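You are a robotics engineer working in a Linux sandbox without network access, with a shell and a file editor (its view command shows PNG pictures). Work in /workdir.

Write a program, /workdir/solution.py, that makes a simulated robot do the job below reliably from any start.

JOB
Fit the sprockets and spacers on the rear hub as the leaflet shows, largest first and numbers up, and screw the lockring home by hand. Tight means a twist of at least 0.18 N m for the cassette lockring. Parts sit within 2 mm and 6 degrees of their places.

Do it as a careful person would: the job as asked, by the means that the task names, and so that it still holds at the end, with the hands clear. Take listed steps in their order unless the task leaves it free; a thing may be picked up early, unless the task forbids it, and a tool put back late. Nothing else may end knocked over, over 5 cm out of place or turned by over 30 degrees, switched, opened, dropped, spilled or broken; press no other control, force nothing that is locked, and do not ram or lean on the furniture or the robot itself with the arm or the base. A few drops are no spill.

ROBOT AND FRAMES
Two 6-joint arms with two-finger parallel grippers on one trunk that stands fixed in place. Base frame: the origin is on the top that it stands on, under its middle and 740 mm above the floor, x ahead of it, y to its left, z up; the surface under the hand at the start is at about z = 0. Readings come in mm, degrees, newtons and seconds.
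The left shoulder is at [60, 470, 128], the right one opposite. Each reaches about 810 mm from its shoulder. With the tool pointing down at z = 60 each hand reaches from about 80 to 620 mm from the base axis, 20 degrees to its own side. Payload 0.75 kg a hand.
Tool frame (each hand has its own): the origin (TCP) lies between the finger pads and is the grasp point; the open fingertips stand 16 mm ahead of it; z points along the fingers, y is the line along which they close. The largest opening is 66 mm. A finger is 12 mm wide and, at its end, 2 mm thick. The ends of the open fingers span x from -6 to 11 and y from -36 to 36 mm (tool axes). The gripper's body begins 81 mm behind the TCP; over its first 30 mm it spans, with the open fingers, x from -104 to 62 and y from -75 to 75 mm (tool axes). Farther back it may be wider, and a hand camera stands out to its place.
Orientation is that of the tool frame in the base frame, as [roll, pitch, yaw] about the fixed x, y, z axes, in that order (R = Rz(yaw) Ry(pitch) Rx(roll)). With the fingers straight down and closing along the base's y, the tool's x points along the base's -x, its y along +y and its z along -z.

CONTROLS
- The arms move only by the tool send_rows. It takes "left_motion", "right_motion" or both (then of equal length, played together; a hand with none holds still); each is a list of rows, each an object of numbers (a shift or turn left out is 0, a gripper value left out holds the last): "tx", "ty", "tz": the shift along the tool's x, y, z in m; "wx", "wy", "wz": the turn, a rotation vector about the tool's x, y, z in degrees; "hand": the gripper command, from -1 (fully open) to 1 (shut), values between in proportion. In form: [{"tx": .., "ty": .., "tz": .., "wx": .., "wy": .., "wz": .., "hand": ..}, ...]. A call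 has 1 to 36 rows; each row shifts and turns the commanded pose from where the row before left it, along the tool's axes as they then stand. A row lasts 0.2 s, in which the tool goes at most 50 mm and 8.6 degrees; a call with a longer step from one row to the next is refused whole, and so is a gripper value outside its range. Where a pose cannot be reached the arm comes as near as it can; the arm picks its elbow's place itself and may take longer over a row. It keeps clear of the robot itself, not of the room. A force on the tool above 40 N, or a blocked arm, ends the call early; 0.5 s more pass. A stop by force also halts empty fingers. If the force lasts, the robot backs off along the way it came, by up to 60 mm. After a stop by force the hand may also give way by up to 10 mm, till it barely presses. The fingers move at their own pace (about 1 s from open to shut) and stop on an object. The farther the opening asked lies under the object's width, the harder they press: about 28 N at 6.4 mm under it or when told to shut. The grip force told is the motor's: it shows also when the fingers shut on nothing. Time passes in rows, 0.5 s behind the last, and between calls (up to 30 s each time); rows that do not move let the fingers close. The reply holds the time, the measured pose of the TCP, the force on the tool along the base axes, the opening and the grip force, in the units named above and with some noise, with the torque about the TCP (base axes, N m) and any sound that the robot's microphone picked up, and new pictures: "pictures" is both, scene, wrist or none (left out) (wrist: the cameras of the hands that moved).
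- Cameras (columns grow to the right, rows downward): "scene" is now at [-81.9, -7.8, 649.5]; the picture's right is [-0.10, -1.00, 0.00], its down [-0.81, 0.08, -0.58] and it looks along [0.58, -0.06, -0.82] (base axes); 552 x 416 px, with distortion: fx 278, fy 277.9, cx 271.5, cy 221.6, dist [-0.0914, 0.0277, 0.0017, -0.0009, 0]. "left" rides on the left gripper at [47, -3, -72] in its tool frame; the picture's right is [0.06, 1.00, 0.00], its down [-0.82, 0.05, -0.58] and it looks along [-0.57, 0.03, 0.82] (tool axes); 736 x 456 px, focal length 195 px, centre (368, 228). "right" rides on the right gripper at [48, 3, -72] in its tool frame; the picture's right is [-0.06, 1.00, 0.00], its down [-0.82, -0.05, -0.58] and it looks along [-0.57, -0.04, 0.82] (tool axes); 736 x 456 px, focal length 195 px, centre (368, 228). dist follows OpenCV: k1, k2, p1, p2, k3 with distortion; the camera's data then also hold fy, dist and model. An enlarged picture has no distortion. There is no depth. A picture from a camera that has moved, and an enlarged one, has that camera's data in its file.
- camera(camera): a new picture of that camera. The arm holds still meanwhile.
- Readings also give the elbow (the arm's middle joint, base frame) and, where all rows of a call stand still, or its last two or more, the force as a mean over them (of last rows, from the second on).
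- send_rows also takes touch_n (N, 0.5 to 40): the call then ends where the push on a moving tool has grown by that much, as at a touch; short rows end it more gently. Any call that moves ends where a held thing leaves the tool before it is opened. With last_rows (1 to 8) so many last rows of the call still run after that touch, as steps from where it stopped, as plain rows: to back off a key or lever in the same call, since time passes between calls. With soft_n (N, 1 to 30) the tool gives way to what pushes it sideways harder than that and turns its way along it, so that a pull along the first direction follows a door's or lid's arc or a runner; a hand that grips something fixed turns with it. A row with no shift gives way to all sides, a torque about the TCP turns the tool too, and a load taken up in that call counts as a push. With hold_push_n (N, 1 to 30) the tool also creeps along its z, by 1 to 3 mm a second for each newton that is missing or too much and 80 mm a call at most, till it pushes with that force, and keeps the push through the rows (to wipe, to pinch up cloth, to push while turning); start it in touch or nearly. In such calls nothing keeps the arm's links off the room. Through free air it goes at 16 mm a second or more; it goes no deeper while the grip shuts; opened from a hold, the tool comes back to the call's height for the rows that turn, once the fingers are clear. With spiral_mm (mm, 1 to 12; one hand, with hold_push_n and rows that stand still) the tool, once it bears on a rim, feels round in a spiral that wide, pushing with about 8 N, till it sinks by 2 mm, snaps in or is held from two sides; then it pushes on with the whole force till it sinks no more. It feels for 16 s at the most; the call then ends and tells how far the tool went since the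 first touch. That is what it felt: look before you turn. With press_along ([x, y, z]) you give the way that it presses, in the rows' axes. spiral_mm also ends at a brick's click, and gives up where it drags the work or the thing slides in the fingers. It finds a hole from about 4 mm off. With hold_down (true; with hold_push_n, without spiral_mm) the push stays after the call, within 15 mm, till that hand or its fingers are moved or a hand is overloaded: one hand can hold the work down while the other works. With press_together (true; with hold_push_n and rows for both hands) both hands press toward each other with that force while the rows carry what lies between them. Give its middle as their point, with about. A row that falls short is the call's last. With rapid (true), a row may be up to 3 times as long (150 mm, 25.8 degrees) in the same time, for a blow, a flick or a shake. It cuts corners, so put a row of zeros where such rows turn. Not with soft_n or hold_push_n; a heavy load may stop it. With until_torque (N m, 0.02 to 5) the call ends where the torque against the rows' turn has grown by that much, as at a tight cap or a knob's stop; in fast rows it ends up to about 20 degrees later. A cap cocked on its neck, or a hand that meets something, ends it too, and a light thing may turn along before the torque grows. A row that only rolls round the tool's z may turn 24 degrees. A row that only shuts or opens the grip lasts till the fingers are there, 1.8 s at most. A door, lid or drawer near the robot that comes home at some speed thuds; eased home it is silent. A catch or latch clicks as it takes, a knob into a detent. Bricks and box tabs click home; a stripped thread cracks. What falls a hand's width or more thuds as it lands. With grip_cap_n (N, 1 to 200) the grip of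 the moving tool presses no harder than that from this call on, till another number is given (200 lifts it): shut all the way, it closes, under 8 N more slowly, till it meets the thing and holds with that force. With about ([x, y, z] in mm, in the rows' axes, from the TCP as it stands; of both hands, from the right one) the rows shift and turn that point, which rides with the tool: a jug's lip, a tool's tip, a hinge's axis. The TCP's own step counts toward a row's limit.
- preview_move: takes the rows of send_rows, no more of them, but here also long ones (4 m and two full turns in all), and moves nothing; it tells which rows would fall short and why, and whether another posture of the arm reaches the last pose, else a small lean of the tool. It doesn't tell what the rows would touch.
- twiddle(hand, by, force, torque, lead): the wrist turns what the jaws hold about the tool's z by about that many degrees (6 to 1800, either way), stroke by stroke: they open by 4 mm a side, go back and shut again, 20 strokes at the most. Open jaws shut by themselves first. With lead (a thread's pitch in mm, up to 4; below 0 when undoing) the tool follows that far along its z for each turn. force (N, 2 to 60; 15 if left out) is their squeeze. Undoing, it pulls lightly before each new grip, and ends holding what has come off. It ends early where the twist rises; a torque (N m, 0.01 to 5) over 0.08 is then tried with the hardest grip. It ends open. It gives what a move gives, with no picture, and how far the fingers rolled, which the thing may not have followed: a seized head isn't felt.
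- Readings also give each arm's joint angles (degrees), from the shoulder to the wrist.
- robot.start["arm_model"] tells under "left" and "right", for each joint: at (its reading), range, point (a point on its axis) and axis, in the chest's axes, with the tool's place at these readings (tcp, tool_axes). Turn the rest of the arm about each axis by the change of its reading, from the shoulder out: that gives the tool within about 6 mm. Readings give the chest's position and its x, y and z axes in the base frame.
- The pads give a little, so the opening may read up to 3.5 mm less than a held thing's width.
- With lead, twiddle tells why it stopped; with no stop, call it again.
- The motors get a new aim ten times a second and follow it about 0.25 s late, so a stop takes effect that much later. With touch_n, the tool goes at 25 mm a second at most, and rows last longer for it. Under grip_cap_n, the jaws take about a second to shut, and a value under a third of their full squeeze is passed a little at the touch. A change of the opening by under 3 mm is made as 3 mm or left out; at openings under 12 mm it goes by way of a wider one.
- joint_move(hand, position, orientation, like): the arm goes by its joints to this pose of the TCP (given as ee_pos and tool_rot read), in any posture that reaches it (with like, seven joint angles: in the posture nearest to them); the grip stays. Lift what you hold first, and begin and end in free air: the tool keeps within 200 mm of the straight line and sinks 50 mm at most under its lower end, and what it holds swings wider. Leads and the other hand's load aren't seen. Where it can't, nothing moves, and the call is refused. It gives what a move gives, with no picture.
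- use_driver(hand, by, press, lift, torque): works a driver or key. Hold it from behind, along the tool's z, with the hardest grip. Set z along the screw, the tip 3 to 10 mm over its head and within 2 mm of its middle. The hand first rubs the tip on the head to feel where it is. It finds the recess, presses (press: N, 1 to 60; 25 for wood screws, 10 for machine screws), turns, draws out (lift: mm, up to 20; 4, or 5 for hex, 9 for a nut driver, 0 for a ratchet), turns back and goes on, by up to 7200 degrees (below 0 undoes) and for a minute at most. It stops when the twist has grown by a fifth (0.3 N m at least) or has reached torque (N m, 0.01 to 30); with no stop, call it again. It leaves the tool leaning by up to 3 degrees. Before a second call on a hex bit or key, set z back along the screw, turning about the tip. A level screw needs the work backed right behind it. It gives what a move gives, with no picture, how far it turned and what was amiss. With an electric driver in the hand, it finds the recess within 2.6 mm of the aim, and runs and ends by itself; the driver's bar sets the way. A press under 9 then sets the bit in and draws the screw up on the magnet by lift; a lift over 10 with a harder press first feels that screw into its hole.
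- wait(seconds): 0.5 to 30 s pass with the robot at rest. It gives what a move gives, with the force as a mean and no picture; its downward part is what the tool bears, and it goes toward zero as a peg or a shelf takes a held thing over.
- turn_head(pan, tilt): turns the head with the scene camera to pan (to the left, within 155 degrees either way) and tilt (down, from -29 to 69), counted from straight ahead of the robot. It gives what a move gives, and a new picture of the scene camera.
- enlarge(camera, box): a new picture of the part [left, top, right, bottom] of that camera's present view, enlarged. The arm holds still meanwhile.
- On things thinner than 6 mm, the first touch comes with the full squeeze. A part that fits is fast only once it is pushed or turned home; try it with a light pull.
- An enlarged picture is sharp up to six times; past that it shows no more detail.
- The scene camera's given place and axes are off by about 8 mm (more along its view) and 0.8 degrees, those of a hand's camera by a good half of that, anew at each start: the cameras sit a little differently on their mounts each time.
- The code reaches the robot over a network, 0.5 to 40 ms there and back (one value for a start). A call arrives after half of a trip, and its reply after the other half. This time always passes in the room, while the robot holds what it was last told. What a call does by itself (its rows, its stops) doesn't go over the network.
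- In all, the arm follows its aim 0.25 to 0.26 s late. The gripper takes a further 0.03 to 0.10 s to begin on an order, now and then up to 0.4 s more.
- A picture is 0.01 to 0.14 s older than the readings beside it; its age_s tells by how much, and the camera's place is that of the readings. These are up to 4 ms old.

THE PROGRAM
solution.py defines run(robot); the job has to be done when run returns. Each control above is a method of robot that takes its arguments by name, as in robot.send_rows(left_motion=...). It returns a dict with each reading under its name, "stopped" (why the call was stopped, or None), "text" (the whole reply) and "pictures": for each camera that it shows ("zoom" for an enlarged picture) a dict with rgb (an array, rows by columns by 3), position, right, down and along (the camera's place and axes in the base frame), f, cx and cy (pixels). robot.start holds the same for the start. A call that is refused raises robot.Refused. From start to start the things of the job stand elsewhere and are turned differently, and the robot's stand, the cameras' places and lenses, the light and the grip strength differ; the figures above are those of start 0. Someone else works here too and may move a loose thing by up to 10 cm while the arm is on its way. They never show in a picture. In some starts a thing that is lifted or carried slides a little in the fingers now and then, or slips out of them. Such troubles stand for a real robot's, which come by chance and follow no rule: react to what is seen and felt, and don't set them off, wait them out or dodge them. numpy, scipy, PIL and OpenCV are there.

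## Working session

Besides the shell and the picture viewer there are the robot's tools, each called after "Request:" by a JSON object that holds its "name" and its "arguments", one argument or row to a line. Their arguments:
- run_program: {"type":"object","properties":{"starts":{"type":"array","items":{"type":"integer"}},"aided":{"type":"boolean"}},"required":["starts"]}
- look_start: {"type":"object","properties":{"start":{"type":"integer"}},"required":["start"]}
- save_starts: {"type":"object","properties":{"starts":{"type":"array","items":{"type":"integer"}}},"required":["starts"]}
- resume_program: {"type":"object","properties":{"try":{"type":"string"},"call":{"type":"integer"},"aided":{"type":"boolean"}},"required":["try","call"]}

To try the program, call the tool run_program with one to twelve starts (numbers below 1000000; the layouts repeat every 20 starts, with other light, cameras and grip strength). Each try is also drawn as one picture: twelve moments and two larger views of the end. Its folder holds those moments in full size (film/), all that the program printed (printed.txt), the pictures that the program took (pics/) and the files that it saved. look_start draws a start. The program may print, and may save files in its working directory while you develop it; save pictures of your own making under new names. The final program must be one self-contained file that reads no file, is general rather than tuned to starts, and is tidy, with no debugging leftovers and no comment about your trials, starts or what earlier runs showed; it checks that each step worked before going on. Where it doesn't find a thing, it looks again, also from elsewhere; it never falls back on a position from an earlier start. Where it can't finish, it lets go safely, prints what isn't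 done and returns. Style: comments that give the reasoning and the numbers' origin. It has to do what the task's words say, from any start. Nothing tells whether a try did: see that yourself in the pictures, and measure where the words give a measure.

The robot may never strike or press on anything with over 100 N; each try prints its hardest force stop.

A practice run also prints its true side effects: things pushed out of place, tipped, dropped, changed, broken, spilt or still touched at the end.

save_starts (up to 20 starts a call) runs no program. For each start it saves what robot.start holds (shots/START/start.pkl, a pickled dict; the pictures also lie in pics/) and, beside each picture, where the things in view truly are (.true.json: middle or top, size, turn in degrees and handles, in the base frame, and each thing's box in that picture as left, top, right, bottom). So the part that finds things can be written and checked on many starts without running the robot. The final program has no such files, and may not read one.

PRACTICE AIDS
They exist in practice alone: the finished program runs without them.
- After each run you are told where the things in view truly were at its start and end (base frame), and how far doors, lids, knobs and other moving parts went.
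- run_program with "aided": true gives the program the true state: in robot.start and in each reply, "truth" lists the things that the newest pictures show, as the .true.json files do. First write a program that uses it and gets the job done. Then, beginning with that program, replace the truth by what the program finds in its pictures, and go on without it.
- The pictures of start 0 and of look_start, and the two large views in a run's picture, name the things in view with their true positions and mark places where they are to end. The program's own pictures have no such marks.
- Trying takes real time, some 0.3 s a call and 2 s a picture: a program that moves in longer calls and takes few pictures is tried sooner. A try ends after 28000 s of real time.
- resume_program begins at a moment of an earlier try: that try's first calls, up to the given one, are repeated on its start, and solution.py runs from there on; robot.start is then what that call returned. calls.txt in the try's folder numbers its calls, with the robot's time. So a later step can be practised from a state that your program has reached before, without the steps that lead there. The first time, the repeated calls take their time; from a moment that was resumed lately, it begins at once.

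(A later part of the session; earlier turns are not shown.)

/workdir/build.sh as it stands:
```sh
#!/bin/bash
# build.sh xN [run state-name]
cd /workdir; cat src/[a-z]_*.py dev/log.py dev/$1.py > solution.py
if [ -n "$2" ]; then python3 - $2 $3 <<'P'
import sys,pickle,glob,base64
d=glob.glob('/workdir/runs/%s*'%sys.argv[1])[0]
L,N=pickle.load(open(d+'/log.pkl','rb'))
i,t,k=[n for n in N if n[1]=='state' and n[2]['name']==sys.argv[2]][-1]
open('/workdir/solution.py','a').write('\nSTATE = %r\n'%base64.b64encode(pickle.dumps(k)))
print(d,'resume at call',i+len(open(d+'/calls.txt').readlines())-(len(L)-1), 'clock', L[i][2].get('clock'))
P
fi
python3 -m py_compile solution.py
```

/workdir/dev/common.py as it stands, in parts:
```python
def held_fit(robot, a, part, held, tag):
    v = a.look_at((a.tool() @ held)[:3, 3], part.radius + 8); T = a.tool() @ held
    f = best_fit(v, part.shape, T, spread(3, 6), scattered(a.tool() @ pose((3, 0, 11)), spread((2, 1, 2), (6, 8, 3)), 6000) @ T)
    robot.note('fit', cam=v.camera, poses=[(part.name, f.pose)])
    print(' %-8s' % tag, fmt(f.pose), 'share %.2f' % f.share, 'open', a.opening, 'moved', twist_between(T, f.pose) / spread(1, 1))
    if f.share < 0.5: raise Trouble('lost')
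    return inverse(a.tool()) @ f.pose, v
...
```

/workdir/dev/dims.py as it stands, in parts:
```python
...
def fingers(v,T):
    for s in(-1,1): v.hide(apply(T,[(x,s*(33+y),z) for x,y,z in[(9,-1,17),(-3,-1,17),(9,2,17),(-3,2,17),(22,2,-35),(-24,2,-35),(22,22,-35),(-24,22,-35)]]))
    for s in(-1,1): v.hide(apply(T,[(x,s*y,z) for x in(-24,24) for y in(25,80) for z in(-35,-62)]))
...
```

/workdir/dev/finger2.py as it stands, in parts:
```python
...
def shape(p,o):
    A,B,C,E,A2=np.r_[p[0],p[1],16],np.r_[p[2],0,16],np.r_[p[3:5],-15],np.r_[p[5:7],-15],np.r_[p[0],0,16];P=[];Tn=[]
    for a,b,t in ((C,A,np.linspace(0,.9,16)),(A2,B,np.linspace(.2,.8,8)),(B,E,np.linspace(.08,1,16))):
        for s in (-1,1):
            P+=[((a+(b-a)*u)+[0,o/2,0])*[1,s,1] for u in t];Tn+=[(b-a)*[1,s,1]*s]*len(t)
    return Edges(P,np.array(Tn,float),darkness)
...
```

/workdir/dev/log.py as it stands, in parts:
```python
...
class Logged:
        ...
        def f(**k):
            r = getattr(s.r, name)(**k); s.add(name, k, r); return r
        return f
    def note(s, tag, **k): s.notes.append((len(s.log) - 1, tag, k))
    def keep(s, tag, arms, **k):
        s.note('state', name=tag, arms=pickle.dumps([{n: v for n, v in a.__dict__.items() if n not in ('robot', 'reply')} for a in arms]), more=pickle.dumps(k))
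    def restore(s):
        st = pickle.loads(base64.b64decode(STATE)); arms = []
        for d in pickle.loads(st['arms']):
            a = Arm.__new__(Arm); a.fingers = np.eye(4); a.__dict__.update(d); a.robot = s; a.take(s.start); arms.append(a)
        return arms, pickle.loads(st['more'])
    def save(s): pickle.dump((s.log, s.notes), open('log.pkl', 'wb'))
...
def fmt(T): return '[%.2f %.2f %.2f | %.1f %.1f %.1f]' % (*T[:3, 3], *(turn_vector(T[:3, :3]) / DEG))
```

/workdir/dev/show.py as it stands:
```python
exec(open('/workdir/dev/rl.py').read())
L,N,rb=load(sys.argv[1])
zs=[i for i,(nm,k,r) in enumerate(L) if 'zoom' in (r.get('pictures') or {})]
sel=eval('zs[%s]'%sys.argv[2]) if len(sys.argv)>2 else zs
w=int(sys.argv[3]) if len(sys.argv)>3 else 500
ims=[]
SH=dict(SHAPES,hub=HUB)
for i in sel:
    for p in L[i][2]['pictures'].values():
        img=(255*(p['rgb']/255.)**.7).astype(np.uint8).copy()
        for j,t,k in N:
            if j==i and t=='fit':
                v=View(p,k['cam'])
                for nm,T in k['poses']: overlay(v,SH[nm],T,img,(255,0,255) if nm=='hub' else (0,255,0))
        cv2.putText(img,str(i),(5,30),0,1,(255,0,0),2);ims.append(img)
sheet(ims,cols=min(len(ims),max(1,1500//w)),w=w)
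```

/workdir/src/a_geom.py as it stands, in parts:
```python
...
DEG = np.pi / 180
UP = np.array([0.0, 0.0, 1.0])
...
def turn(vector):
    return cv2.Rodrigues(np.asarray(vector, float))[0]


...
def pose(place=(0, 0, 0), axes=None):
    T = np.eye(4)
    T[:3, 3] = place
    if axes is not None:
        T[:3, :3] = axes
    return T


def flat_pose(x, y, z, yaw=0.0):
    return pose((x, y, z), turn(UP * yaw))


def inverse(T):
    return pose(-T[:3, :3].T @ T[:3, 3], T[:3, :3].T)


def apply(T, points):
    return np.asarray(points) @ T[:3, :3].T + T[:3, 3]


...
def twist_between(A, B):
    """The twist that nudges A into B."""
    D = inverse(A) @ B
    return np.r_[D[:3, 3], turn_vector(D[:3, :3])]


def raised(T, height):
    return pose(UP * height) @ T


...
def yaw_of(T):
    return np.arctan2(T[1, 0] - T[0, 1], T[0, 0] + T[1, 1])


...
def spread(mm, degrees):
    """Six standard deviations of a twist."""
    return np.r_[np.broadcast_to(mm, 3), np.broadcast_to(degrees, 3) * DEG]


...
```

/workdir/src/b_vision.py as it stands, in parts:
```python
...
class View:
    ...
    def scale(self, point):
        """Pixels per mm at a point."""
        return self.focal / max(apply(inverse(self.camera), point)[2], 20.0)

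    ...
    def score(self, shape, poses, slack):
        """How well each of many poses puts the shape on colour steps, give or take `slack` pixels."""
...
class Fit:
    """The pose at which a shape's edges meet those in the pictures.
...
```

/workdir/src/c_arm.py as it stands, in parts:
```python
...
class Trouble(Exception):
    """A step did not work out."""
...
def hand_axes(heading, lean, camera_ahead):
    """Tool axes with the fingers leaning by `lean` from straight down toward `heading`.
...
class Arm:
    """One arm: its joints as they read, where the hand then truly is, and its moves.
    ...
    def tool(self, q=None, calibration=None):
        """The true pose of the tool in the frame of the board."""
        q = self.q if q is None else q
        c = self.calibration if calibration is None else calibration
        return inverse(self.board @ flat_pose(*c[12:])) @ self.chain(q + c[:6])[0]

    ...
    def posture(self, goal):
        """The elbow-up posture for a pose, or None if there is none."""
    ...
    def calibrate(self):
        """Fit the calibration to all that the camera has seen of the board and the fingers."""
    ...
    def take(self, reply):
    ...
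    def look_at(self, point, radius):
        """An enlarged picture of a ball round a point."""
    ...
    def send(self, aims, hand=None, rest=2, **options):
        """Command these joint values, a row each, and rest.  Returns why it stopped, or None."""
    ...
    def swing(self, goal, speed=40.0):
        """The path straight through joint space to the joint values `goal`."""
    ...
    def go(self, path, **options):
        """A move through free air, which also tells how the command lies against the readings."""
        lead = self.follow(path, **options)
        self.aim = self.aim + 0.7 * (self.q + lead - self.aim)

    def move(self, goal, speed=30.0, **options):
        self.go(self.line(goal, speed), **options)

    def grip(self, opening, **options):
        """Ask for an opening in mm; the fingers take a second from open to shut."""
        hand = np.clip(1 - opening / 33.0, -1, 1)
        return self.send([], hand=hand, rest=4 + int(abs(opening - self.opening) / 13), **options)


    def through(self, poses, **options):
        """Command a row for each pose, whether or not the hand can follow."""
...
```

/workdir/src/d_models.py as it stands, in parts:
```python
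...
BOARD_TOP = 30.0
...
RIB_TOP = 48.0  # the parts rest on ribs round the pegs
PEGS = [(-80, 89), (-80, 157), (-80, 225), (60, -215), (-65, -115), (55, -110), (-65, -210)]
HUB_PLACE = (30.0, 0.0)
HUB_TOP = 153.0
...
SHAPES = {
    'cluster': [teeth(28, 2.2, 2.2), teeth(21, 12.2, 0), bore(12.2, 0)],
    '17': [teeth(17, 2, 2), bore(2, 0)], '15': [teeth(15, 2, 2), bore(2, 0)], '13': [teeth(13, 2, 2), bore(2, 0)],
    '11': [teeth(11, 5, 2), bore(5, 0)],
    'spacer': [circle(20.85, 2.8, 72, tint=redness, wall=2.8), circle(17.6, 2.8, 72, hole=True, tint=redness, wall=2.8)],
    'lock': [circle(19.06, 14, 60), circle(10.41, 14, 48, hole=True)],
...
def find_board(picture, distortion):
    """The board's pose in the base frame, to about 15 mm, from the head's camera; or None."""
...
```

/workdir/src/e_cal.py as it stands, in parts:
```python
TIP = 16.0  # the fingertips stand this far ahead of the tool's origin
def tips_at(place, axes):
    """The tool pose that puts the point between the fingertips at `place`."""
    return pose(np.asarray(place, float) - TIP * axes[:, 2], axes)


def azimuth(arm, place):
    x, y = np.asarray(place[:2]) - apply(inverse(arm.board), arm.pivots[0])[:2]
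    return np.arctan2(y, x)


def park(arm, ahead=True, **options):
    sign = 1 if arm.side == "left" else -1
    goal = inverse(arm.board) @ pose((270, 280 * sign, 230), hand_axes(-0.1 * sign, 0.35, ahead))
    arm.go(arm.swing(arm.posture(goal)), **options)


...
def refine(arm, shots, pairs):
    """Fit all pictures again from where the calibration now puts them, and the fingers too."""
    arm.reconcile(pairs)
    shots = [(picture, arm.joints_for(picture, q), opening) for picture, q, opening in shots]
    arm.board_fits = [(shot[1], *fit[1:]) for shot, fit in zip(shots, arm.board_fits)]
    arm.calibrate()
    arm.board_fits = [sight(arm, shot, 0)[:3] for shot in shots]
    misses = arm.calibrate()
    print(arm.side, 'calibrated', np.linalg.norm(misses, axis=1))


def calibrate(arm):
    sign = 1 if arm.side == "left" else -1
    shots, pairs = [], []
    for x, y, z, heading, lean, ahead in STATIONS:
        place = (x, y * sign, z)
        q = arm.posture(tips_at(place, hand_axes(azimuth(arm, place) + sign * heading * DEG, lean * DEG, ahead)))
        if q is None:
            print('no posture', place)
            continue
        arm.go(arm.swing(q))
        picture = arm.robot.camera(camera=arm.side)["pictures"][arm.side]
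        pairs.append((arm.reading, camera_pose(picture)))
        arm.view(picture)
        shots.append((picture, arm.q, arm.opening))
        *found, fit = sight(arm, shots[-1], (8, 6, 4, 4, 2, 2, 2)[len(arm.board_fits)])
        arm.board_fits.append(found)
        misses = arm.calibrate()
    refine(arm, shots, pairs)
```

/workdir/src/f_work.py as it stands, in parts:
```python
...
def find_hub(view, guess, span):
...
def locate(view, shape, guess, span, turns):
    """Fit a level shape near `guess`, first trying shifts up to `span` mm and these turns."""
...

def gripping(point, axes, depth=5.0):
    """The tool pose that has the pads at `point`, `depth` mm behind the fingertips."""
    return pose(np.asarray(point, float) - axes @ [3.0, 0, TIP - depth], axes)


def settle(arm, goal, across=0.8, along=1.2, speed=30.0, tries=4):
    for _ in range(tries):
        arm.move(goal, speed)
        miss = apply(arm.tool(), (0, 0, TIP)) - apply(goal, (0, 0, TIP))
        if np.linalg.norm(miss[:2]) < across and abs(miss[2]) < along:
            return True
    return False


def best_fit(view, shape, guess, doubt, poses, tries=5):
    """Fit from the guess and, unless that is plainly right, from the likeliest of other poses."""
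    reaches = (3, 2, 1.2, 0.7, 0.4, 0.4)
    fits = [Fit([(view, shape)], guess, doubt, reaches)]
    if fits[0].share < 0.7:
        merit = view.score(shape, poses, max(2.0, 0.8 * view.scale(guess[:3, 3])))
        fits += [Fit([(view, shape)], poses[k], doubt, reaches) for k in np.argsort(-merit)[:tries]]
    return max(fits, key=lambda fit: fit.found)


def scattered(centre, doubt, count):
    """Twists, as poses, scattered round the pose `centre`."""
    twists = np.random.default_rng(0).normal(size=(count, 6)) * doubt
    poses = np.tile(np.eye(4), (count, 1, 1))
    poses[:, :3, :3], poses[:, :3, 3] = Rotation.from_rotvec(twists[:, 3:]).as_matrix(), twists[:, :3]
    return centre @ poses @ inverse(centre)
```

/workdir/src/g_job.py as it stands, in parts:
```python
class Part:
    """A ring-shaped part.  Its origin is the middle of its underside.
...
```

View /tmp/a.png

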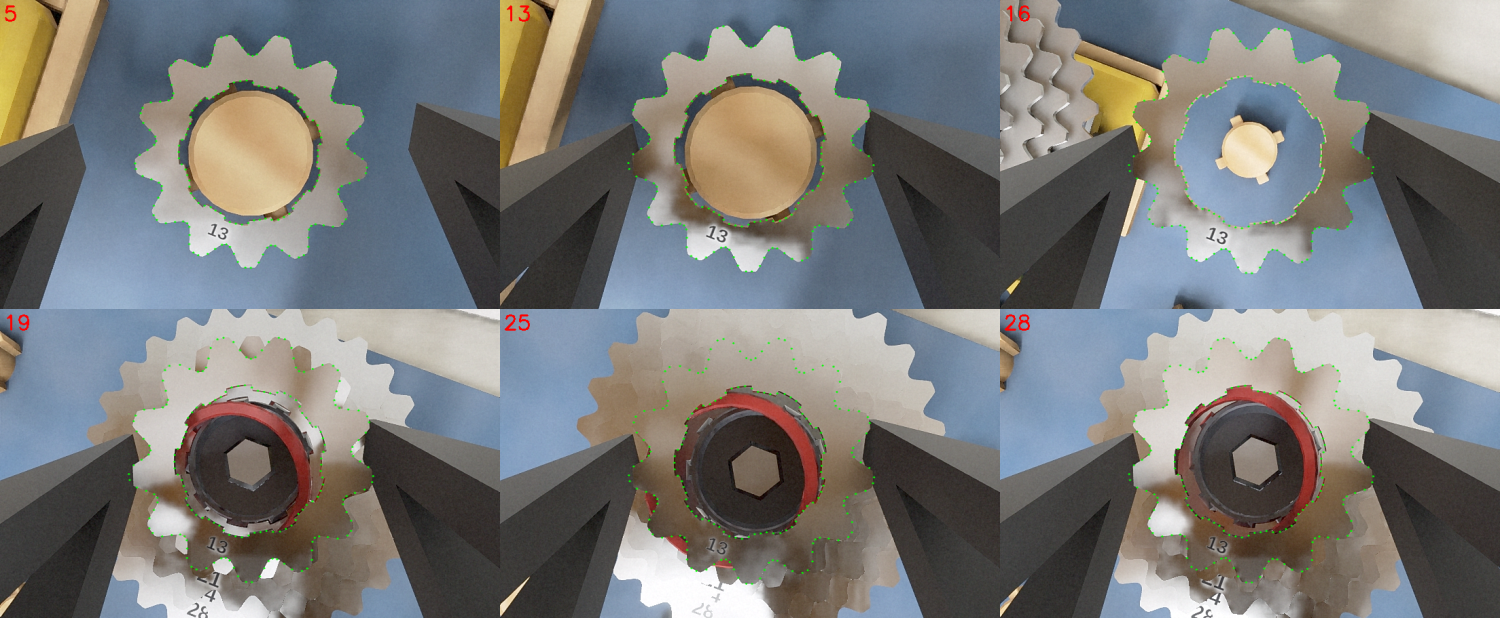

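```bash
cd /workdir && cat dev/common.py > dev/x11.py && cat >> dev/x11.py <<'P'
def experiment(robot):
    if 'STATE' in globals(): (L, R), k = robot.restore()
    else:
        m, board = find_board(robot.start['pictures']['scene'], robot.start['pictures']['scene']['dist'])
        L, R = Arm(robot, 'left'), Arm(robot, 'right'); k = {}
        for a in (L, R): a.board = board; park(a, False)
        calibrate(L)
    robot.keep('cal', (L, R)); a = L
    a.take(robot.wait(seconds=0.5))
    part = Part('lock', SHAPES['lock'], 20, 0, 'left', (0, 16), (0, 0, 10), 39, 0, 0); part.pose = flat_pose(-82, 0, 30)
    heading = azimuth(a, HUB_PLACE)
    def G(p, up=0, lean=0): return pose(np.array(p) + UP * up, hand_axes(heading, lean * DEG, False)) @ pose((0, 0, -16))
    a.go(a.swing(a.posture(G((-82, 0, 150)))), hand=-0.6)
    a.move(G((-82, 0, 40), 25))
    v = a.look_at((-82, 0, 40), 30); f = locate(v, part.shape, part.pose, 4, (0,)); robot.note('fit', cam=v.camera, poses=[('lock', f.pose)])
    print('located', fmt(f.pose), f.share); c = f.pose[:3, 3] * [1, 1, 0] + [0, 0, 40]
    settle(a, G(c, 10), .7, 3); settle(a, G(c), 1, 1.2, 10, 2); a.grip(0)
    held, v = held_fit(robot, a, part, inverse(a.tool()) @ flat_pose(c[0], c[1], 30), 'gripped')
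    a.move(raised(a.tool(), 25), 10); a.move(G(c, 135, 10))
    held, v = held_fit(robot, a, part, held, 'lifted'); print('held', fmt(held))
    hub = flat_pose(*HUB_PLACE, HUB_TOP)
    a.move(G((30, 0, 175), 0, 8)); robot.enlarge(camera='scene', box=[200, 140, 330, 240])
    v = a.look_at(hub[:3, 3], 35)
    def show(tag, r=None):
        r = r or a.reply
        print(tag, fmt(a.tool() @ held), a.force, r['left_moment'], a.opening, r['left_joint angles'][3], r['left_joint angles'][-1], [(t['centre'], t['yaw'], t['tilt']) for t in r.get('truth') or [] if 'lockring' in t['name']])
    a.move(G((30, 0, 163), 4)); settle(a, G((30, 0, 163), 3), .4, 1.5, 10); show('hover')
    a.through([G((30, 0, 163), z) for z in (2, 0, -2, -4, -6)]); show('down')
    held, v = held_fit(robot, a, part, held, 'down'); show('seen', robot.log[-1][2] if 'left_moment' in robot.log[-1][2] else None)
    robot.keep('down', (L, R))
    for i in range(4):
        r = robot.twiddle(hand='left', by=720, force=15, torque=0.25, lead=1.06); a.take(r)
        print(r['text'][:60], '...', r['text'][-330:]); show('twiddled'); r = robot.enlarge(camera='left', box=[268, 100, 468, 300]); print([(t['centre'], t['yaw'], t['tilt']) for t in r.get('truth') or [] if 'lockring' in t['name']])
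P
./build.sh x11
```

```text
(no output)
```

Request:
{"name": "run_program", "arguments": {
  "starts": [0,4],
  "aided": true
}}

```text
start 0: the program ran to its end; ended at 121 s after 49 calls; force stops 0; side effects: none; picture: runs/025_start0/film.png
truly, at the start (base frame, mm): sprocket cluster middle [385.0, 195.0, 54.0], turned -90.0 degrees; spacer ring middle [260.0, 245.0, 50.0], turned -90.0 degrees; seventeen-tooth sprocket middle [400.0, -195.0, 49.0], turned -90.0 degrees; spacer ring middle [260.0, 177.0, 50.0], turned -90.0 degrees; fifteen-tooth sprocket middle [275.0, -95.0, 49.0], turned -90.0 degrees; spacer ring middle [260.0, 109.0, 50.0], turned -90.0 degrees; thirteen-tooth sprocket middle [395.0, -90.0, 49.0], turned -90.0 degrees; collared sprocket middle [275.0, -190.0, 51.0], turned -90.0 degrees; cassette lockring middle [258.0, 20.0, 37.0], turned -90.0 degrees; rear hub middle [370.0, 20.0, 92.0], turned -90.0 degrees; cassette work board middle [340.0, 20.0, 26.0], turned -90.0 degrees; cassette leaflet middle [609.0, 77.0, 133.0], turned -84.0 degrees
truly, at the end (base frame, mm): sprocket cluster middle [385.0, 195.0, 54.0], turned -90.0 degrees; spacer ring middle [260.0, 245.0, 50.0], turned -90.0 degrees; seventeen-tooth sprocket middle [400.0, -195.0, 49.0], turned -90.0 degrees; spacer ring middle [260.0, 177.0, 50.0], turned -90.0 degrees; fifteen-tooth sprocket middle [275.0, -95.0, 49.0], turned -90.0 degrees; spacer ring middle [260.0, 109.0, 50.0], turned -90.0 degrees; thirteen-tooth sprocket middle [395.0, -90.0, 49.0], turned -90.0 degrees; collared sprocket middle [275.0, -190.0, 51.0], turned -90.0 degrees; cassette lockring middle [370.0, 21.0, 158.0], turned 120.0 degrees; rear hub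 middle [370.0, 21.0, 92.0], turned -90.0 degrees; cassette work board middle [340.0, 20.0, 26.0], turned -90.0 degrees; cassette leaflet middle [609.0, 77.0, 133.0], turned -84.0 degrees
n     [30.34 -0.84 151.82 | -2.0 -1.3 -6.4] share 0.67 open 37.8 moved [-0.6   0.48 -0.01 -0.86  0.42 -5.15]
seen [30.34 -0.84 151.82 | -2.0 -1.3 -6.4] [  7.6 -11.6   9.9] [0.2, 0.17, -0.02] 37.8 34.1 3.9 [([371.0, 20.0, 158.0], -92.0, 0)]
clock: 112.5
left_ee_pos: [368.4, 11.6, 195.1]
left_tool_rot ... , 116.5, -15.0, 74.3, 48.9]
right_elbow: [16.0, -527.0, 424.9]
chest position: [-0.2, 0.0, 128.1]
chest axes: [[1.0, 0.0, 0.0], [0.0, 1.0, 0.0], [0.0, 0.0, 1.0]]
head pan, tilt: [-5.6, 54.7]
stopped: the force on the tool changed by as much as was asked; the commanded pose is now the measured one
fingers rolled: 151.0
strokes: 3
twiddled [30.20 2.01 170.54 | 1.9 -2.1 176.0] [-5.4  8.4 -2.2] [-0.17, -0.08, -0.05] 66.1 19.8 -173.8 [([370.0, 21.0, 158.0], 120.0, 0)]
[([370.0, 21.0, 158.0], 120.0, 0)]
clock: 117.0
left_ee_pos: [369.1, 10.9, 194.3]
left_tool_rot ... 1
right_gripper_force: 0.0
right_joint angles: [52.5, -24.9, 0.0, 116.5, -15.0, 74.3, 48.9]
right_elbow: [16.0, -527.0, 424.9]
chest position: [-0.2, 0.0, 128.1]
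chest axes: [[1.0, 0.0, 0.0], [0.0, 1.0, 0.0], [0.0, 0.0, 1.0]]
head pan, tilt: [-5.6, 54.7]
fingers rolled: 0.0
strokes: 0
stopped: the jaws are shut, and hold nothing
twiddled [31.78 2.70 169.04 | 2.2 -2.4 176.2] [ 2.  -1.7  2.1] [0.11, 0.05, -0.02] 0.0 15.8 -173.7 [([370.0, 21.0, 158.0], 120.0, 0)]
[([370.0, 21.0, 158.0], 120.0, 0)]
clock: 119.0
left_ee_pos: [369.0, 10.9, 194.0]
left_tool_rot ... 1
right_gripper_force: 0.1
right_joint angles: [52.5, -24.9, 0.0, 116.5, -15.0, 74.3, 48.9]
right_elbow: [16.0, -527.0, 424.9]
chest position: [-0.2, 0.0, 128.1]
chest axes: [[1.0, 0.0, 0.0], [0.0, 1.0, 0.0], [0.0, 0.0, 1.0]]
head pan, tilt: [-5.6, 54.7]
fingers rolled: 0.0
strokes: 0
stopped: the jaws are shut, and hold nothing
twiddled [31.68 2.85 168.56 | 2.3 -2.6 176.2] [ 0.9 -0.6  1.1] [0.1, 0.0, 0.01] 0.0 15.9 -173.7 [([370.0, 21.0, 158.0], 120.0, 0)]
[([370.0, 21.0, 158.0], 120.0, 0)]
clock: 121.1
left_ee_pos: [368.8, 10.8, 193.7]
left_tool_rot ... 1
right_gripper_force: 0.0
right_joint angles: [52.5, -24.9, 0.0, 116.5, -15.0, 74.3, 48.9]
right_elbow: [16.0, -527.0, 424.9]
chest position: [-0.2, 0.0, 128.1]
chest axes: [[1.0, 0.0, 0.0], [0.0, 1.0, 0.0], [0.0, 0.0, 1.0]]
head pan, tilt: [-5.6, 54.7]
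fingers rolled: 0.0
strokes: 0
stopped: the jaws are shut, and hold nothing
twiddled [31.38 2.66 168.56 | 2.4 -2.5 176.1] [ 0.7 -0.9  1.4] [0.05, 0.03, -0.01] 0.0 15.9 -173.7 [([370.0, 21.0, 158.0], 120.0, 0)]
[([370.0, 21.0, 158.0], 120.0, 0)]

start 4: the program ran to its end; ended at 305 s after 49 calls; force stops 0; side effects: cs lock is still touched; picture: runs/025_start4/film.png
truly, at the start (base frame, mm): sprocket cluster middle [285.0, 195.0, 54.0], turned -90.0 degrees; spacer ring middle [160.0, 245.0, 50.0], turned -90.0 degrees; seventeen-tooth sprocket middle [300.0, -195.0, 49.0], turned -90.0 degrees; spacer ring middle [160.0, 177.0, 50.0], turned -90.0 degrees; fifteen-tooth sprocket middle [175.0, -95.0, 49.0], turned -90.0 degrees; spacer ring middle [160.0, 109.0, 50.0], turned -90.0 degrees; thirteen-tooth sprocket middle [295.0, -90.0, 49.0], turned -90.0 degrees; collared sprocket middle [175.0, -190.0, 51.0], turned -90.0 degrees; cassette lockring middle [158.0, 20.0, 37.0], turned -90.0 degrees; rear hub middle [270.0, 20.0, 92.0], turned -90.0 degrees; cassette work board middle [240.0, 20.0, 26.0], turned -90.0 degrees; cassette leaflet middle [517.0, 79.0, 133.0], turned -85.0 degrees
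truly, at the end (base frame, mm): sprocket cluster middle [285.0, 195.0, 54.0], turned -90.0 degrees; spacer ring middle [160.0, 245.0, 50.0], turned -90.0 degrees; seventeen-tooth sprocket middle [300.0, -195.0, 49.0], turned -90.0 degrees; spacer ring middle [160.0, 177.0, 50.0], turned -90.0 degrees; fifteen-tooth sprocket middle [175.0, -95.0, 49.0], turned -90.0 degrees; spacer ring middle [160.0, 109.0, 50.0], turned -90.0 degrees; thirteen-tooth sprocket middle [295.0, -90.0, 49.0], turned -90.0 degrees; collared sprocket middle [175.0, -190.0, 51.0], turned -90.0 degrees; cassette lockring middle [269.0, 22.0, 157.0], turned -85.0 degrees; rear hub middle [269.0, 21.0, 92.0], turned -90.0 degrees; cassette work board middle [240.0, 20.0, 26.0], turned -90.0 degrees; cassette leaflet middle [517.0, 79.0, 133.0], turned -85.0 degrees; spares tin middle [560.0, -465.0, 28.0], turned -96.0 degrees
29.74 -0.66 151.85 | -1.6 -0.8 0.7] share 0.71 open 37.8 moved [-0.1   0.24 -0.1  -0.91 -0.66  0.01]
seen [29.74 -0.66 151.85 | -1.6 -0.8 0.7] [ 4.  -9.6  5.4] [0.18, 0.2, -0.01] 37.8 58.9 0.9 [([269.0, 19.0, 158.0], -87.0, 0)]
clock: 130.2
left_ee_pos: [272.6, 22.0, 161.7]
left_tool_rot ... ment: [-0.01, -0.02, 0.01]
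right_opening: 66.0
right_gripper_force: 0.0
right_joint angles: [52.5, -25.2, 0.0, 116.5, -15.0, 74.4, 48.8]
right_elbow: [15.0, -529.0, 424.9]
chest position: [0.0, 0.0, 128.0]
chest axes: [[1.0, 0.0, 0.0], [0.0, 1.0, 0.0], [0.0, 0.0, 1.0]]
head pan, tilt: [7.7, 68.8]
fingers rolled: 366.0
strokes: 8
twiddled [31.27 -1.69 137.65 | -1.7 0.6 -147.3] [ 2.4 -4.6  1.9] [0.13, 0.07, 0.04] 58.5 61.3 -147.1 [([269.0, 20.0, 157.0], -94.0, 0)]
[([269.0, 20.0, 157.0], -94.0, 0)]
clock: 191.9
left_ee_pos: [271.1, 21.1, 163.1]
left_tool_rot ... 0.0, 116.5, -15.0, 74.4, 48.9]
right_elbow: [15.0, -529.0, 424.9]
chest position: [0.0, 0.0, 128.0]
chest axes: [[1.0, 0.0, 0.0], [0.0, 1.0, 0.0], [0.0, 0.0, 1.0]]
head pan, tilt: [7.7, 68.8]
stopped: the force on the tool changed by as much as was asked; the commanded pose is now the measured one
fingers rolled: 61.0
strokes: 2
twiddled [29.60 -2.07 138.99 | -1.4 3.2 -175.7] [ 0.3 -0.8 -0.1] [0.07, 0.08, -0.04] 66.0 59.1 -175.2 [([269.0, 19.0, 157.0], -153.0, 0)]
[([269.0, 19.0, 157.0], -153.0, 0)]
clock: 249.7
left_ee_pos: [275.7, 21.5, 145.6]
left_tool_rot ... _force: 0.0
right_joint angles: [52.5, -25.2, 0.0, 116.5, -15.0, 74.4, 48.9]
right_elbow: [15.0, -529.0, 424.9]
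chest position: [0.0, 0.0, 128.0]
chest axes: [[1.0, 0.0, 0.0], [0.0, 1.0, 0.0], [0.0, 0.0, 1.0]]
head pan, tilt: [7.7, 68.8]
fingers rolled: 78.0
strokes: 5
stopped: the twist at the wrist rose to the torque asked for
twiddled [34.56 -1.60 121.50 | -0.6 2.7 -153.1] [-2.2  2.5 -1.5] [-0.15, -0.02, 0.0] 66.0 61.8 -152.8 [([270.0, 21.0, 157.0], 84.0, 0)]
[([270.0, 21.0, 157.0], 84.0, 0)]
clock: 305.0
left_ee_pos: [285.4, 15.7, 145.9]
left_tool_rot ... _gripper_force: 0.1
right_joint angles: [52.5, -25.2, 0.0, 116.5, -15.0, 74.4, 48.9]
right_elbow: [15.0, -529.0, 424.9]
chest position: [0.0, 0.0, 128.0]
chest axes: [[1.0, 0.0, -0.0001], [0.0, 1.0, 0.0], [0.0001, 0.0, 1.0]]
head pan, tilt: [7.7, 68.8]
fingers rolled: 236.0
strokes: 6
stopped: the arm has no room for the strokes
twiddled [44.46 -7.41 121.80 | -0.0 2.1 -150.8] [-1.9  3.9 -1.1] [-0.07, -0.11, 0.11] 30.8 58.4 -151.0 [([269.0, 22.0, 157.0], -85.0, 0)]
[([269.0, 22.0, 157.0], -85.0, 0)]
```

```bash
cd /workdir && grep -vE '^(left_|right_|chest|head|clock)' runs/025_start4/printed.txt | head -12 | cut -c1-200; python3 dev/show.py 025_start4 :9 500
```

```text
left calibrated [0.98 0.76 1.26 1.57 1.07 1.24 1.86]
located [-81.36 0.22 30.16 | -0.1 -0.1 0.0] 0.5740740740740741
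 gripped  [-82.45 -0.74 30.47 | -1.4 -0.8 0.8] share 0.63 open 37.5 moved [-1.18 -0.86  0.7  -1.39 -0.91  0.78]
 lifted   [-80.76 -0.26 168.72 | -9.3 -4.5 1.1] share 0.73 open 37.5 moved [-0.21  0.26  0.32  0.97  0.92 -0.  ]
held [0.11 -0.10 24.49 | 96.9 151.3 0.1]
hover [28.43 -0.74 155.71 | 0.1 0.2 0.8] [  5.2 -10.3   3. ] [0.09, 0.09, -0.03] 37.5 57.0 1.2 [([268.0, 19.0, 162.0], -89.0, 1)]
down [30.14 -0.93 152.05 | -0.7 -0.2 0.6] [ 4.  -9.6  5.4] [0.18, 0.2, -0.01] 37.8 58.9 0.9 [([269.0, 19.0, 158.0], -87.0, 0)]
 down     [29.74 -0.66 151.85 | -1.6 -0.8 0.7] share 0.71 open 37.8 moved [-0.1   0.24 -0.1  -0.91 -0.66  0.01]
seen [29.74 -0.66 151.85 | -1.6 -0.8 0.7] [ 4.  -9.6  5.4] [0.18, 0.2, -0.01] 37.8 58.9 0.9 [([269.0, 19.0, 158.0], -87.0, 0)]
fingers rolled: 366.0
strokes: 8
twiddled [31.27 -1.69 137.65 | -1.7 0.6 -147.3] [ 2.4 -4.6  1.9] [0.13, 0.07, 0.04] 58.5 61.3 -147.1 [([269.0, 20.0, 157.0], -94.0, 0)]
```

View /tmp/a.png

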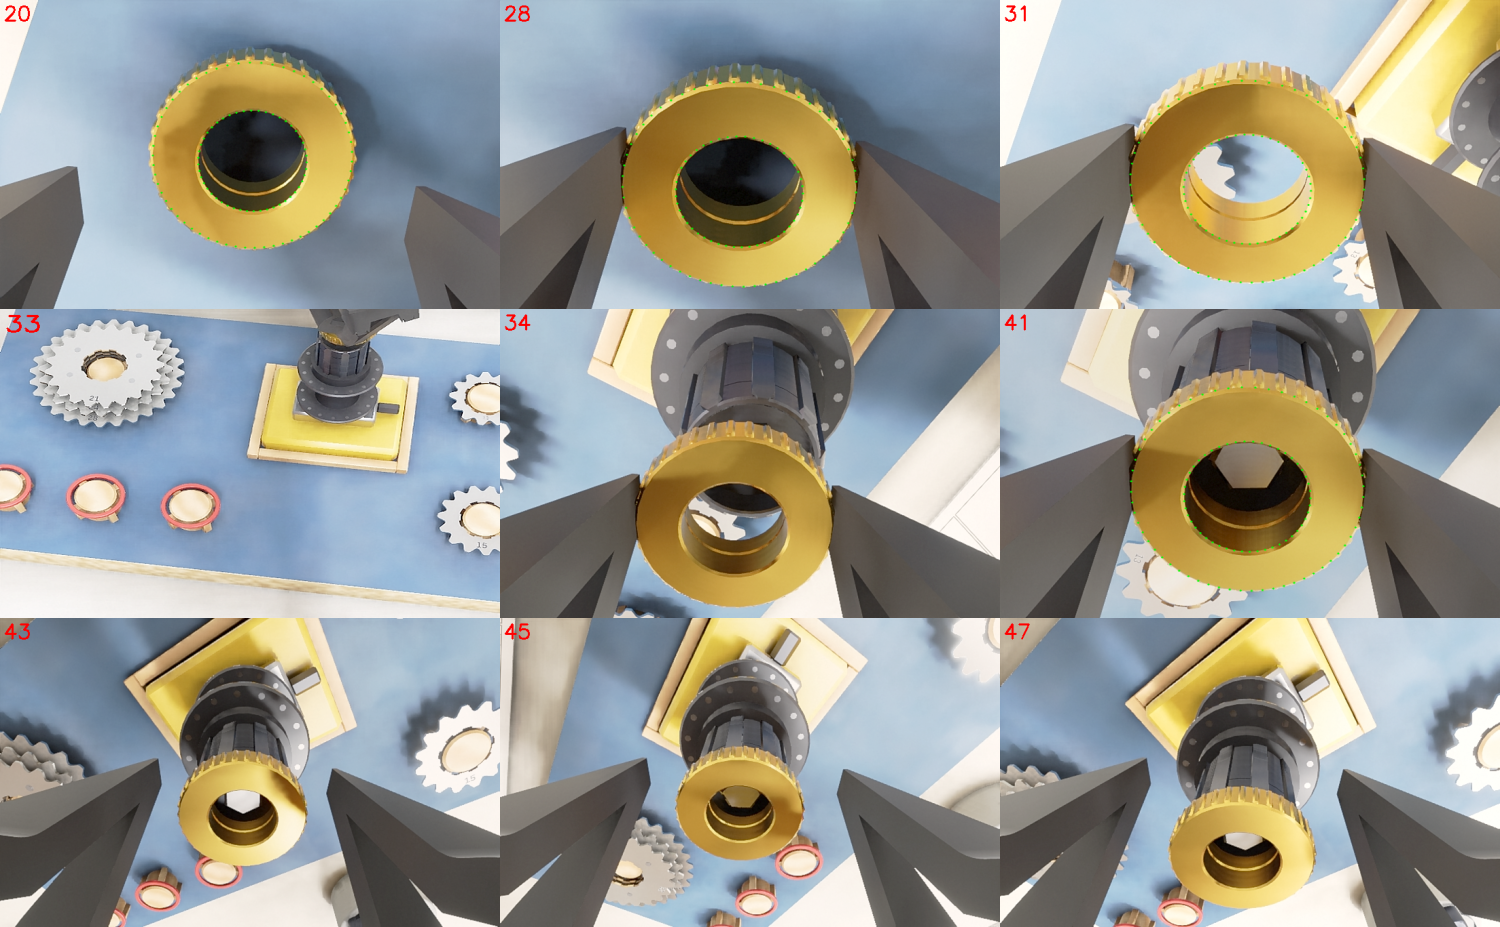

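```bash
cd /workdir && python3 - <<'P'
s=open('src/e_cal.py').read()
s=s.replace("    print(arm.side, 'calibrated', np.linalg.norm(misses, axis=1))\n","    log(arm.side, 'calibrated', np.linalg.norm(misses, axis=1))  # dbg\n").replace("            print('no posture', place)\n","")
open('src/e_cal.py','w').write(s)
s=open('src/f_work.py').read()
a=s.index('def gripping'); b=s.index('def settle'); s=s[:a]+s[b:]
a=s.index('def best_fit'); b=s.index('def scattered')
s=s[:a]+'''def best_fit(view, shape, guess, doubt, poses, tries=5):
    """Fit from the guess and, unless that is plainly right, from the likeliest of other poses."""
    reaches = (3, 2, 1.2, 0.7, 0.4, 0.4)
    near = Fit([(view, shape)], guess, doubt, reaches)
    if near.share > 0.7:
        return near
    merit = view.score(shape, poses, max(2.0, 0.8 * view.scale(guess[:3, 3])))
    fits = [Fit([(view, shape)], poses[k], doubt, reaches) for k in np.argsort(-merit)[:tries]]
    other = max(fits, key=lambda fit: fit.found)
    # A ring looks much the same at the mirrored tilt, so another pose must be clearly better.
    return other if other.found > 1.2 * near.found else near


'''+s[b:]
open('src/f_work.py','w').write(s)
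P
cat > src/g_job.py <<'P'


class Part:
    """A ring-shaped part.  Its origin is the middle of its underside.

    `pad` is the point of the tool (x, z) that is brought to `hold`, a point of the part
    (along the hand's heading, across it, up).  `width` is the opening when it is held.
    """

    def __init__(self, name, shape, radius, home, seat, side, hold, width, lean, pad=(-1.7, TIP), clear=0.0):
        self.name, self.shape, self.radius, self.seat, self.side = name, shape, radius, seat, side
        self.pad, self.hold, self.width, self.lean = pad, np.array(hold, float), width, lean * DEG
        self.clear, self.keyed = clear, name not in ("spacer", "lock")
        self.home = self.pose = flat_pose(*home, BOARD_TOP if name == "lock" else RIB_TOP)
        self.held = None

    def grip_pose(self, heading, ahead=0.0, above=0.0):
        axes = hand_axes(heading, self.lean, True)
        point = self.pose[:3, 3] + turn(UP * heading) @ (self.hold + [ahead, 0, above])
        return pose(point - axes @ [self.pad[0], 0, self.pad[1]], axes)


def parts():
    def spacer(peg, seat):
        return Part('spacer', SHAPES['spacer'], 21, peg, seat, 'left', (-1.5, 0, -2.5), 40.4, 24)
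    return [
        Part('cluster', SHAPES['cluster'], 59, (45, 175), 122, 'left', (-4.8, 29.9, 8.2), 27.5, 8),
        spacer(PEGS[0], 134),
        Part('17', SHAPES['17'], 36, PEGS[3], 137, 'right', (2.5, 0, 1), 64.8, 33, (-9.5, -6), 7),
        spacer(PEGS[1], 139),
        Part('15', SHAPES['15'], 32, PEGS[4], 142, 'right', (-1.5, 0, -3), 61.7, 28),
        spacer(PEGS[2], 144),
        Part('13', SHAPES['13'], 28, PEGS[5], 147, 'right', (-1.5, 0, -2.5), 53.8, 28),
        Part('11', SHAPES['11'], 24, PEGS[6], 149, 'right', (-1.5, 0, 0.5), 45.8, 28)]


def watch(arm, part):
    """See how the part lies in the fingers."""
    view = arm.look_at((arm.tool() @ part.held)[:3, 3], part.radius + 8)
    guess = arm.tool() @ part.held
    others = scattered(arm.tool() @ pose((part.pad[0], 0, part.pad[1])), spread((2, 1, 2), (6, 8, 3)), 4000) @ guess
    fit = best_fit(view, part.shape, guess, spread(3, 6), others)
    note(view, part.name, fit, 'held', 'moved', twist_between(guess, fit.pose) / spread(1, 1), arm.opening)  # dbg
    if fit.share < 0.45:
        raise Trouble("the %s is not seen in the fingers" % part.name)
    part.held = inverse(arm.tool()) @ fit.pose
    return view


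def heading_for(arm, goals, preferred):
    """The heading nearest to the preferred one that keeps the joints well off their limits at all `goals`."""
    def merit(heading):
        postures = [arm.posture(goal) for goal in goals(heading)]
        room = min(arm.room(q) for q in postures)
        if room < 0 or np.ptp([q[5] for q in postures]) > np.pi:
            return -np.inf
        return min(room, 8 * DEG) - 0.2 * abs(heading - preferred)
    best = max(preferred + np.arange(-40, 41, 8) * DEG, key=merit)
    if merit(best) == -np.inf:
        raise Trouble("the %s arm finds no posture" % arm.side)
    return best


def pick(arm, part, heading):
    opening = min(66, part.width + 10)
    arm.go(arm.swing(arm.posture(part.grip_pose(heading, 0, 130))), hand=1 - opening / 33)
    arm.move(part.grip_pose(heading, 0, 28))
    view = arm.look_at(part.pose[:3, 3], part.radius + 10)
    fit = locate(view, part.shape, part.pose, 4, (-6, -3, 0, 3, 6) if part.keyed else (0,))
    note(view, part.name, fit, 'located')  # dbg
    if fit.share < 0.5:
        raise Trouble("the %s is not where it was" % part.name)
    part.pose = flat_pose(*fit.pose[:2, 3], part.pose[2, 3], yaw_of(fit.pose))
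    settle(arm, part.grip_pose(heading, part.clear, 20 if part.clear else 11), 0.7, 3)
    if part.clear:
        settle(arm, part.grip_pose(heading, part.clear), 1.0, 1.5, 10)
    settle(arm, part.grip_pose(heading), 1.0, 1.0, 10, 3)
    arm.grip(0)
    part.held = inverse(arm.tool()) @ part.pose
    watch(arm, part)
    log('   tip corner', apply(inverse(part.held), (-1.7, 0, 16)))  # dbg
    arm.move(raised(arm.tool(), 25), 10)


def steps(corners, counts):
    """The rows of a path through these corners, with so many rows from each to the next."""
    corners = np.array(corners, float)
    return np.vstack([np.linspace(a, b, n + 1)[1:] for a, b, n in zip(corners, corners[1:], counts)])


def at_hub(part, hub, heading, ahead, across, above, tilt):
    """The tool pose that holds the part so far from the hub's top, its near side lower by `tilt` degrees."""
    frame = flat_pose(0, 0, 0, heading)
    return hub @ frame @ pose((ahead, across, above), turn((0, -tilt * DEG, 0))) @ inverse(frame) @ inverse(part.held)


def thread(arm, part, hub, heading):
    def at(*place):
        return at_hub(part, hub, heading, *place)

    def show(tag):  # dbg
        F = flat_pose(0, 0, 0, heading); log('  %-6s' % tag, fmt(inverse(hub @ F) @ arm.tool() @ part.held @ F), arm.force @ F[:3, :3])  # dbg
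    if not part.keyed:
        part.held = part.held @ flat_pose(0, 0, 0, np.arctan2(*arm.tool()[1::-1, 0]) - heading - yaw_of(arm.tool() @ part.held))
    arm.move(at(-2.5, 0, 24, 9))
    for attempt in range(5):
        arm.move(at(-2.5, 0, 10, 9), 10)
        view = watch(arm, part)
        fit = find_hub(view, hub, 2.4)
        note(view, 'hub', fit, 'hub')  # dbg
        if fit.share > 0.5:
            hub = flat_pose(*fit.pose[:2, 3], HUB_TOP)
        arm.through([at(*p) for p in steps([(-2.5, 0, 10, 9), (-2.5, 0, -4, 9)], [7])])
        show('down')  # dbg
        arm.through([at(*p) for p in steps([(-2.5, 0, -4, 9), (-1.0, 1.2, -5, 9), (-0.3, -1.2, -6, 9), (0.3, 0.8, -6, 9), (0.6, 0, -6, 9)], [3, 3, 3, 2])])
        show('slide')  # dbg
        arm.through([at(*p) for p in steps([(0.6, 0, -6, 9), (0.3, 0, -6, 0)], [6])])
        show('level')  # dbg
        arm.through([at(*p) for p in steps([(0.3, 0, -6, 0), (-0.7, 0, -7, 0), (0, 0.7, -7, 0), (0, -0.7, -7, 0), (0, 0, -7, 0)], [2, 2, 2, 2])])
        show('push')  # dbg
        watch(arm, part)
        if (arm.tool() @ part.held)[2, 3] < HUB_TOP - 1.7:
            return hub
        arm.move(raised(arm.tool(), 6), 10)
    raise Trouble("the %s does not go on" % part.name)


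def let_go(arm, part, heading):
    arm.send([arm.q])
    arm.grip(min(66, part.width + 8))
    if part.clear:
        arm.move(pose(turn(UP * heading) @ [part.clear + 1, 0, 0]) @ arm.tool(), 10)
    arm.move(raised(arm.tool(), 25), 10)


def inspect(arm, part, hub):
    view = arm.look_at(hub[:3, 3], part.radius + 12)
    fit = find_hub(view, hub, 2.4)
    note(view, 'hub', fit, 'hub')  # dbg
    if fit.share > 0.4:
        hub = flat_pose(*fit.pose[:2, 3], HUB_TOP)
    poses = np.array([flat_pose(*hub[:2, 3], z) for z in np.arange(part.seat - 1, 156, 1.0)])
    fit = Fit([(view, part.shape[:2 if part.name == 'cluster' else 1])], poses[view.score(part.shape[:1], poses, 2).argmax()], spread((1, 1, 3), 3), (1, .7, .4, .4))
    note(view, part.name, fit, 'SEATED', part.seat)  # dbg
    arm.move(raised(arm.tool(), 25))
    if fit.pose[2, 3] > part.seat + 2:
        raise Trouble("the %s is not seated" % part.name)
    return hub


def fit_part(arm, part, hub):
    sign = 1 if arm.side == "left" else -1

    def over_hub(heading):
        lying = inverse(part.grip_pose(heading)) @ flat_pose(*part.pose[:3, 3])
        part.held = lying
        return [at_hub(part, hub, heading, 0, 0, above, tilt) for above, tilt in ((-7, 0), (24, 9))]

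    def over_part(heading):
        return [part.grip_pose(heading, 0, above) for above in (0, 130)]
    preferred = azimuth(arm, HUB_PLACE) + sign * 36 * DEG
    if part.keyed:
        first = second = heading_for(arm, lambda heading: over_part(heading) + over_hub(heading), preferred)
    else:
        first, second = heading_for(arm, over_part, -8 * DEG), heading_for(arm, over_hub, preferred)
    log('==', part.name, 'headings %.0f %.0f' % (first / DEG, second / DEG), 'preferred %.0f' % (preferred / DEG))  # dbg
    pick(arm, part, first)
    arm.move(raised(arm.tool(), 105))
    watch(arm, part)
    hub = thread(arm, part, hub, second)
    let_go(arm, part, second)
    return inspect(arm, part, hub)


def upright(place, heading, lean=0.0):
    return tips_at(place, hand_axes(heading, lean * DEG, False))


def roll(arm, degrees, pace, **options):
    """Turn the wrist alone, `pace` degrees a row."""
    count = int(np.ceil(abs(degrees) / pace))
    start = arm.aim
    return arm.send([start + np.eye(6)[5] * degrees * DEG * (k + 1) / count for k in range(count)], **options)


def lock_up(arm, hub):
    ring = Part('lock', SHAPES['lock'], 20, (-82, 0), 148, 'left', (0, 0, 9), 37.6, 0, (0, TIP))
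    log('== lock')  # dbg
    heading = azimuth(arm, HUB_PLACE) + 75 * DEG
    arm.go(arm.swing(arm.posture(upright(ring.pose[:3, 3] + UP * 170, heading, 0))), hand=-0.5)
    arm.move(upright(ring.pose[:3, 3] + UP * 35, heading))
    view = arm.look_at(ring.pose[:3, 3] + UP * 10, 30)
    fit = locate(view, ring.shape, ring.pose, 4, (0,))
    note(view, 'lock', fit, 'located')  # dbg
    if fit.share < 0.4:
        raise Trouble("the lockring is not where it was")
    ring.pose = flat_pose(*fit.pose[:2, 3], BOARD_TOP)
    settle(arm, upright(ring.pose[:3, 3] + UP * 20, heading), 0.7, 3)
    settle(arm, upright(ring.pose[:3, 3] + UP * 9, heading), 0.8, 1.0, 10, 3)
    arm.grip(0)
    ring.held = inverse(arm.tool()) @ ring.pose
    arm.move(raised(arm.tool(), 25), 10)
    arm.move(upright(ring.pose[:3, 3] + UP * 139, heading))
    watch(arm, ring)
    arm.move(hub @ flat_pose(0, 0, 5.5) @ inverse(ring.held))
    watch(arm, ring)

    def show(tag):  # dbg
        log('  %-6s' % tag, fmt(inverse(hub) @ arm.tool() @ ring.held), arm.force, arm.reply['left_moment'], arm.opening, (arm.q / DEG)[[2, 5]], arm.reply['stopped'])  # dbg
    settle(arm, hub @ flat_pose(0, 0, 4) @ inverse(ring.held), 0.5, 1.5, 10)
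    show('hover')  # dbg
    arm.through([hub @ flat_pose(*p) @ inverse(ring.held) for p in steps([(0, 0, 4), (0, 0, -6)], [6])])
    show('down')  # dbg
    watch(arm, ring)
    turned = 0.0
    for stroke in range(12):
        before = arm.q[5]
        stopped = roll(arm, 160, 5, until_torque=0.12)
        turned += (arm.q[5] - before) / DEG
        show('%.0f' % turned)  # dbg
        if stopped:
            break
        arm.send([arm.q])
        arm.grip(48)
        roll(arm, -160, 20)
        settle(arm, upright(hub[:3, 3] + UP * (7 - turned / 360), heading), 0.6, 1.0, 10, 3)
        arm.grip(0)
        show('grip')  # dbg
    for k in range(14):
        roll(arm, 3, 1, rest=3)
        show('tight')  # dbg
        if arm.reply['left_moment'][2] > 0.4:
            break
    arm.send([arm.q])
    arm.grip(52)
    arm.move(upright(hub[:3, 3] + UP * 18, heading))
    view = arm.look_at(hub[:3, 3], 35)
    fit = Fit([(view, ring.shape)], flat_pose(*hub[:2, 3], 149), spread((1, 1, 3), 2), (2, 1, .7, .4, .4))
    note(view, 'lock', fit, 'HOME')  # dbg
    arm.move(upright(hub[:3, 3] + UP * 45 + [-20, 50, 0], heading))


def experiment(robot):
    _, board = find_board(robot.start['pictures']['scene'], robot.start['pictures']['scene']['dist'])
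    arms = {side: Arm(robot, side) for side in ("right", "left")}
    for arm in arms.values():
        arm.board = board
        park(arm, False)
    for arm in arms.values():
        calibrate(arm)
        park(arm)
    robot.keep('cal', arms.values())  # dbg
    hub = flat_pose(*HUB_PLACE, HUB_TOP)
    stack = parts()
    for part, after in zip(stack, stack[1:] + stack[:1]):
        arm = arms[part.side]
        hub = fit_part(arm, part, hub)
        if after.side != part.side:
            park(arm)
    park(arms["left"], False)
    lock_up(arms["left"], hub)
    park(arms["left"], False)
P
cat >> dev/log.py <<'P'
LINES = []
def log(*a): LINES.append('%3d ' % (len(ROBOT.log) - 1) + ' '.join(map(str, a)))
def note(view, name, fit, tag, *more):
    ROBOT.note('fit', cam=view.camera, poses=[(name, fit.pose)], tag=tag, share=fit.share); log(' %-8s' % tag, fmt(fit.pose), 'sh %.2f' % fit.share, *more)
def run(robot):
    global ROBOT
    ROBOT = r = Logged(robot)
    try: experiment(r); log('DONE')
    except Trouble as e: log('TROUBLE', e)
    except Exception: log(traceback.format_exc()[-700:])
    finally: r.save(); open('lines.txt', 'w').write('\n'.join(LINES) + '\n'); print(LINES[-1])
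P
sed -i 's/    def note(s, tag, \*\*k): s.notes.append((len(s.log) - 1, tag, k))/    def note(s, kind, **k): s.notes.append((len(s.log) - 1, kind, k))/' dev/log.py; : > dev/none.py; ./build.sh none
```

```text
(no output)
```

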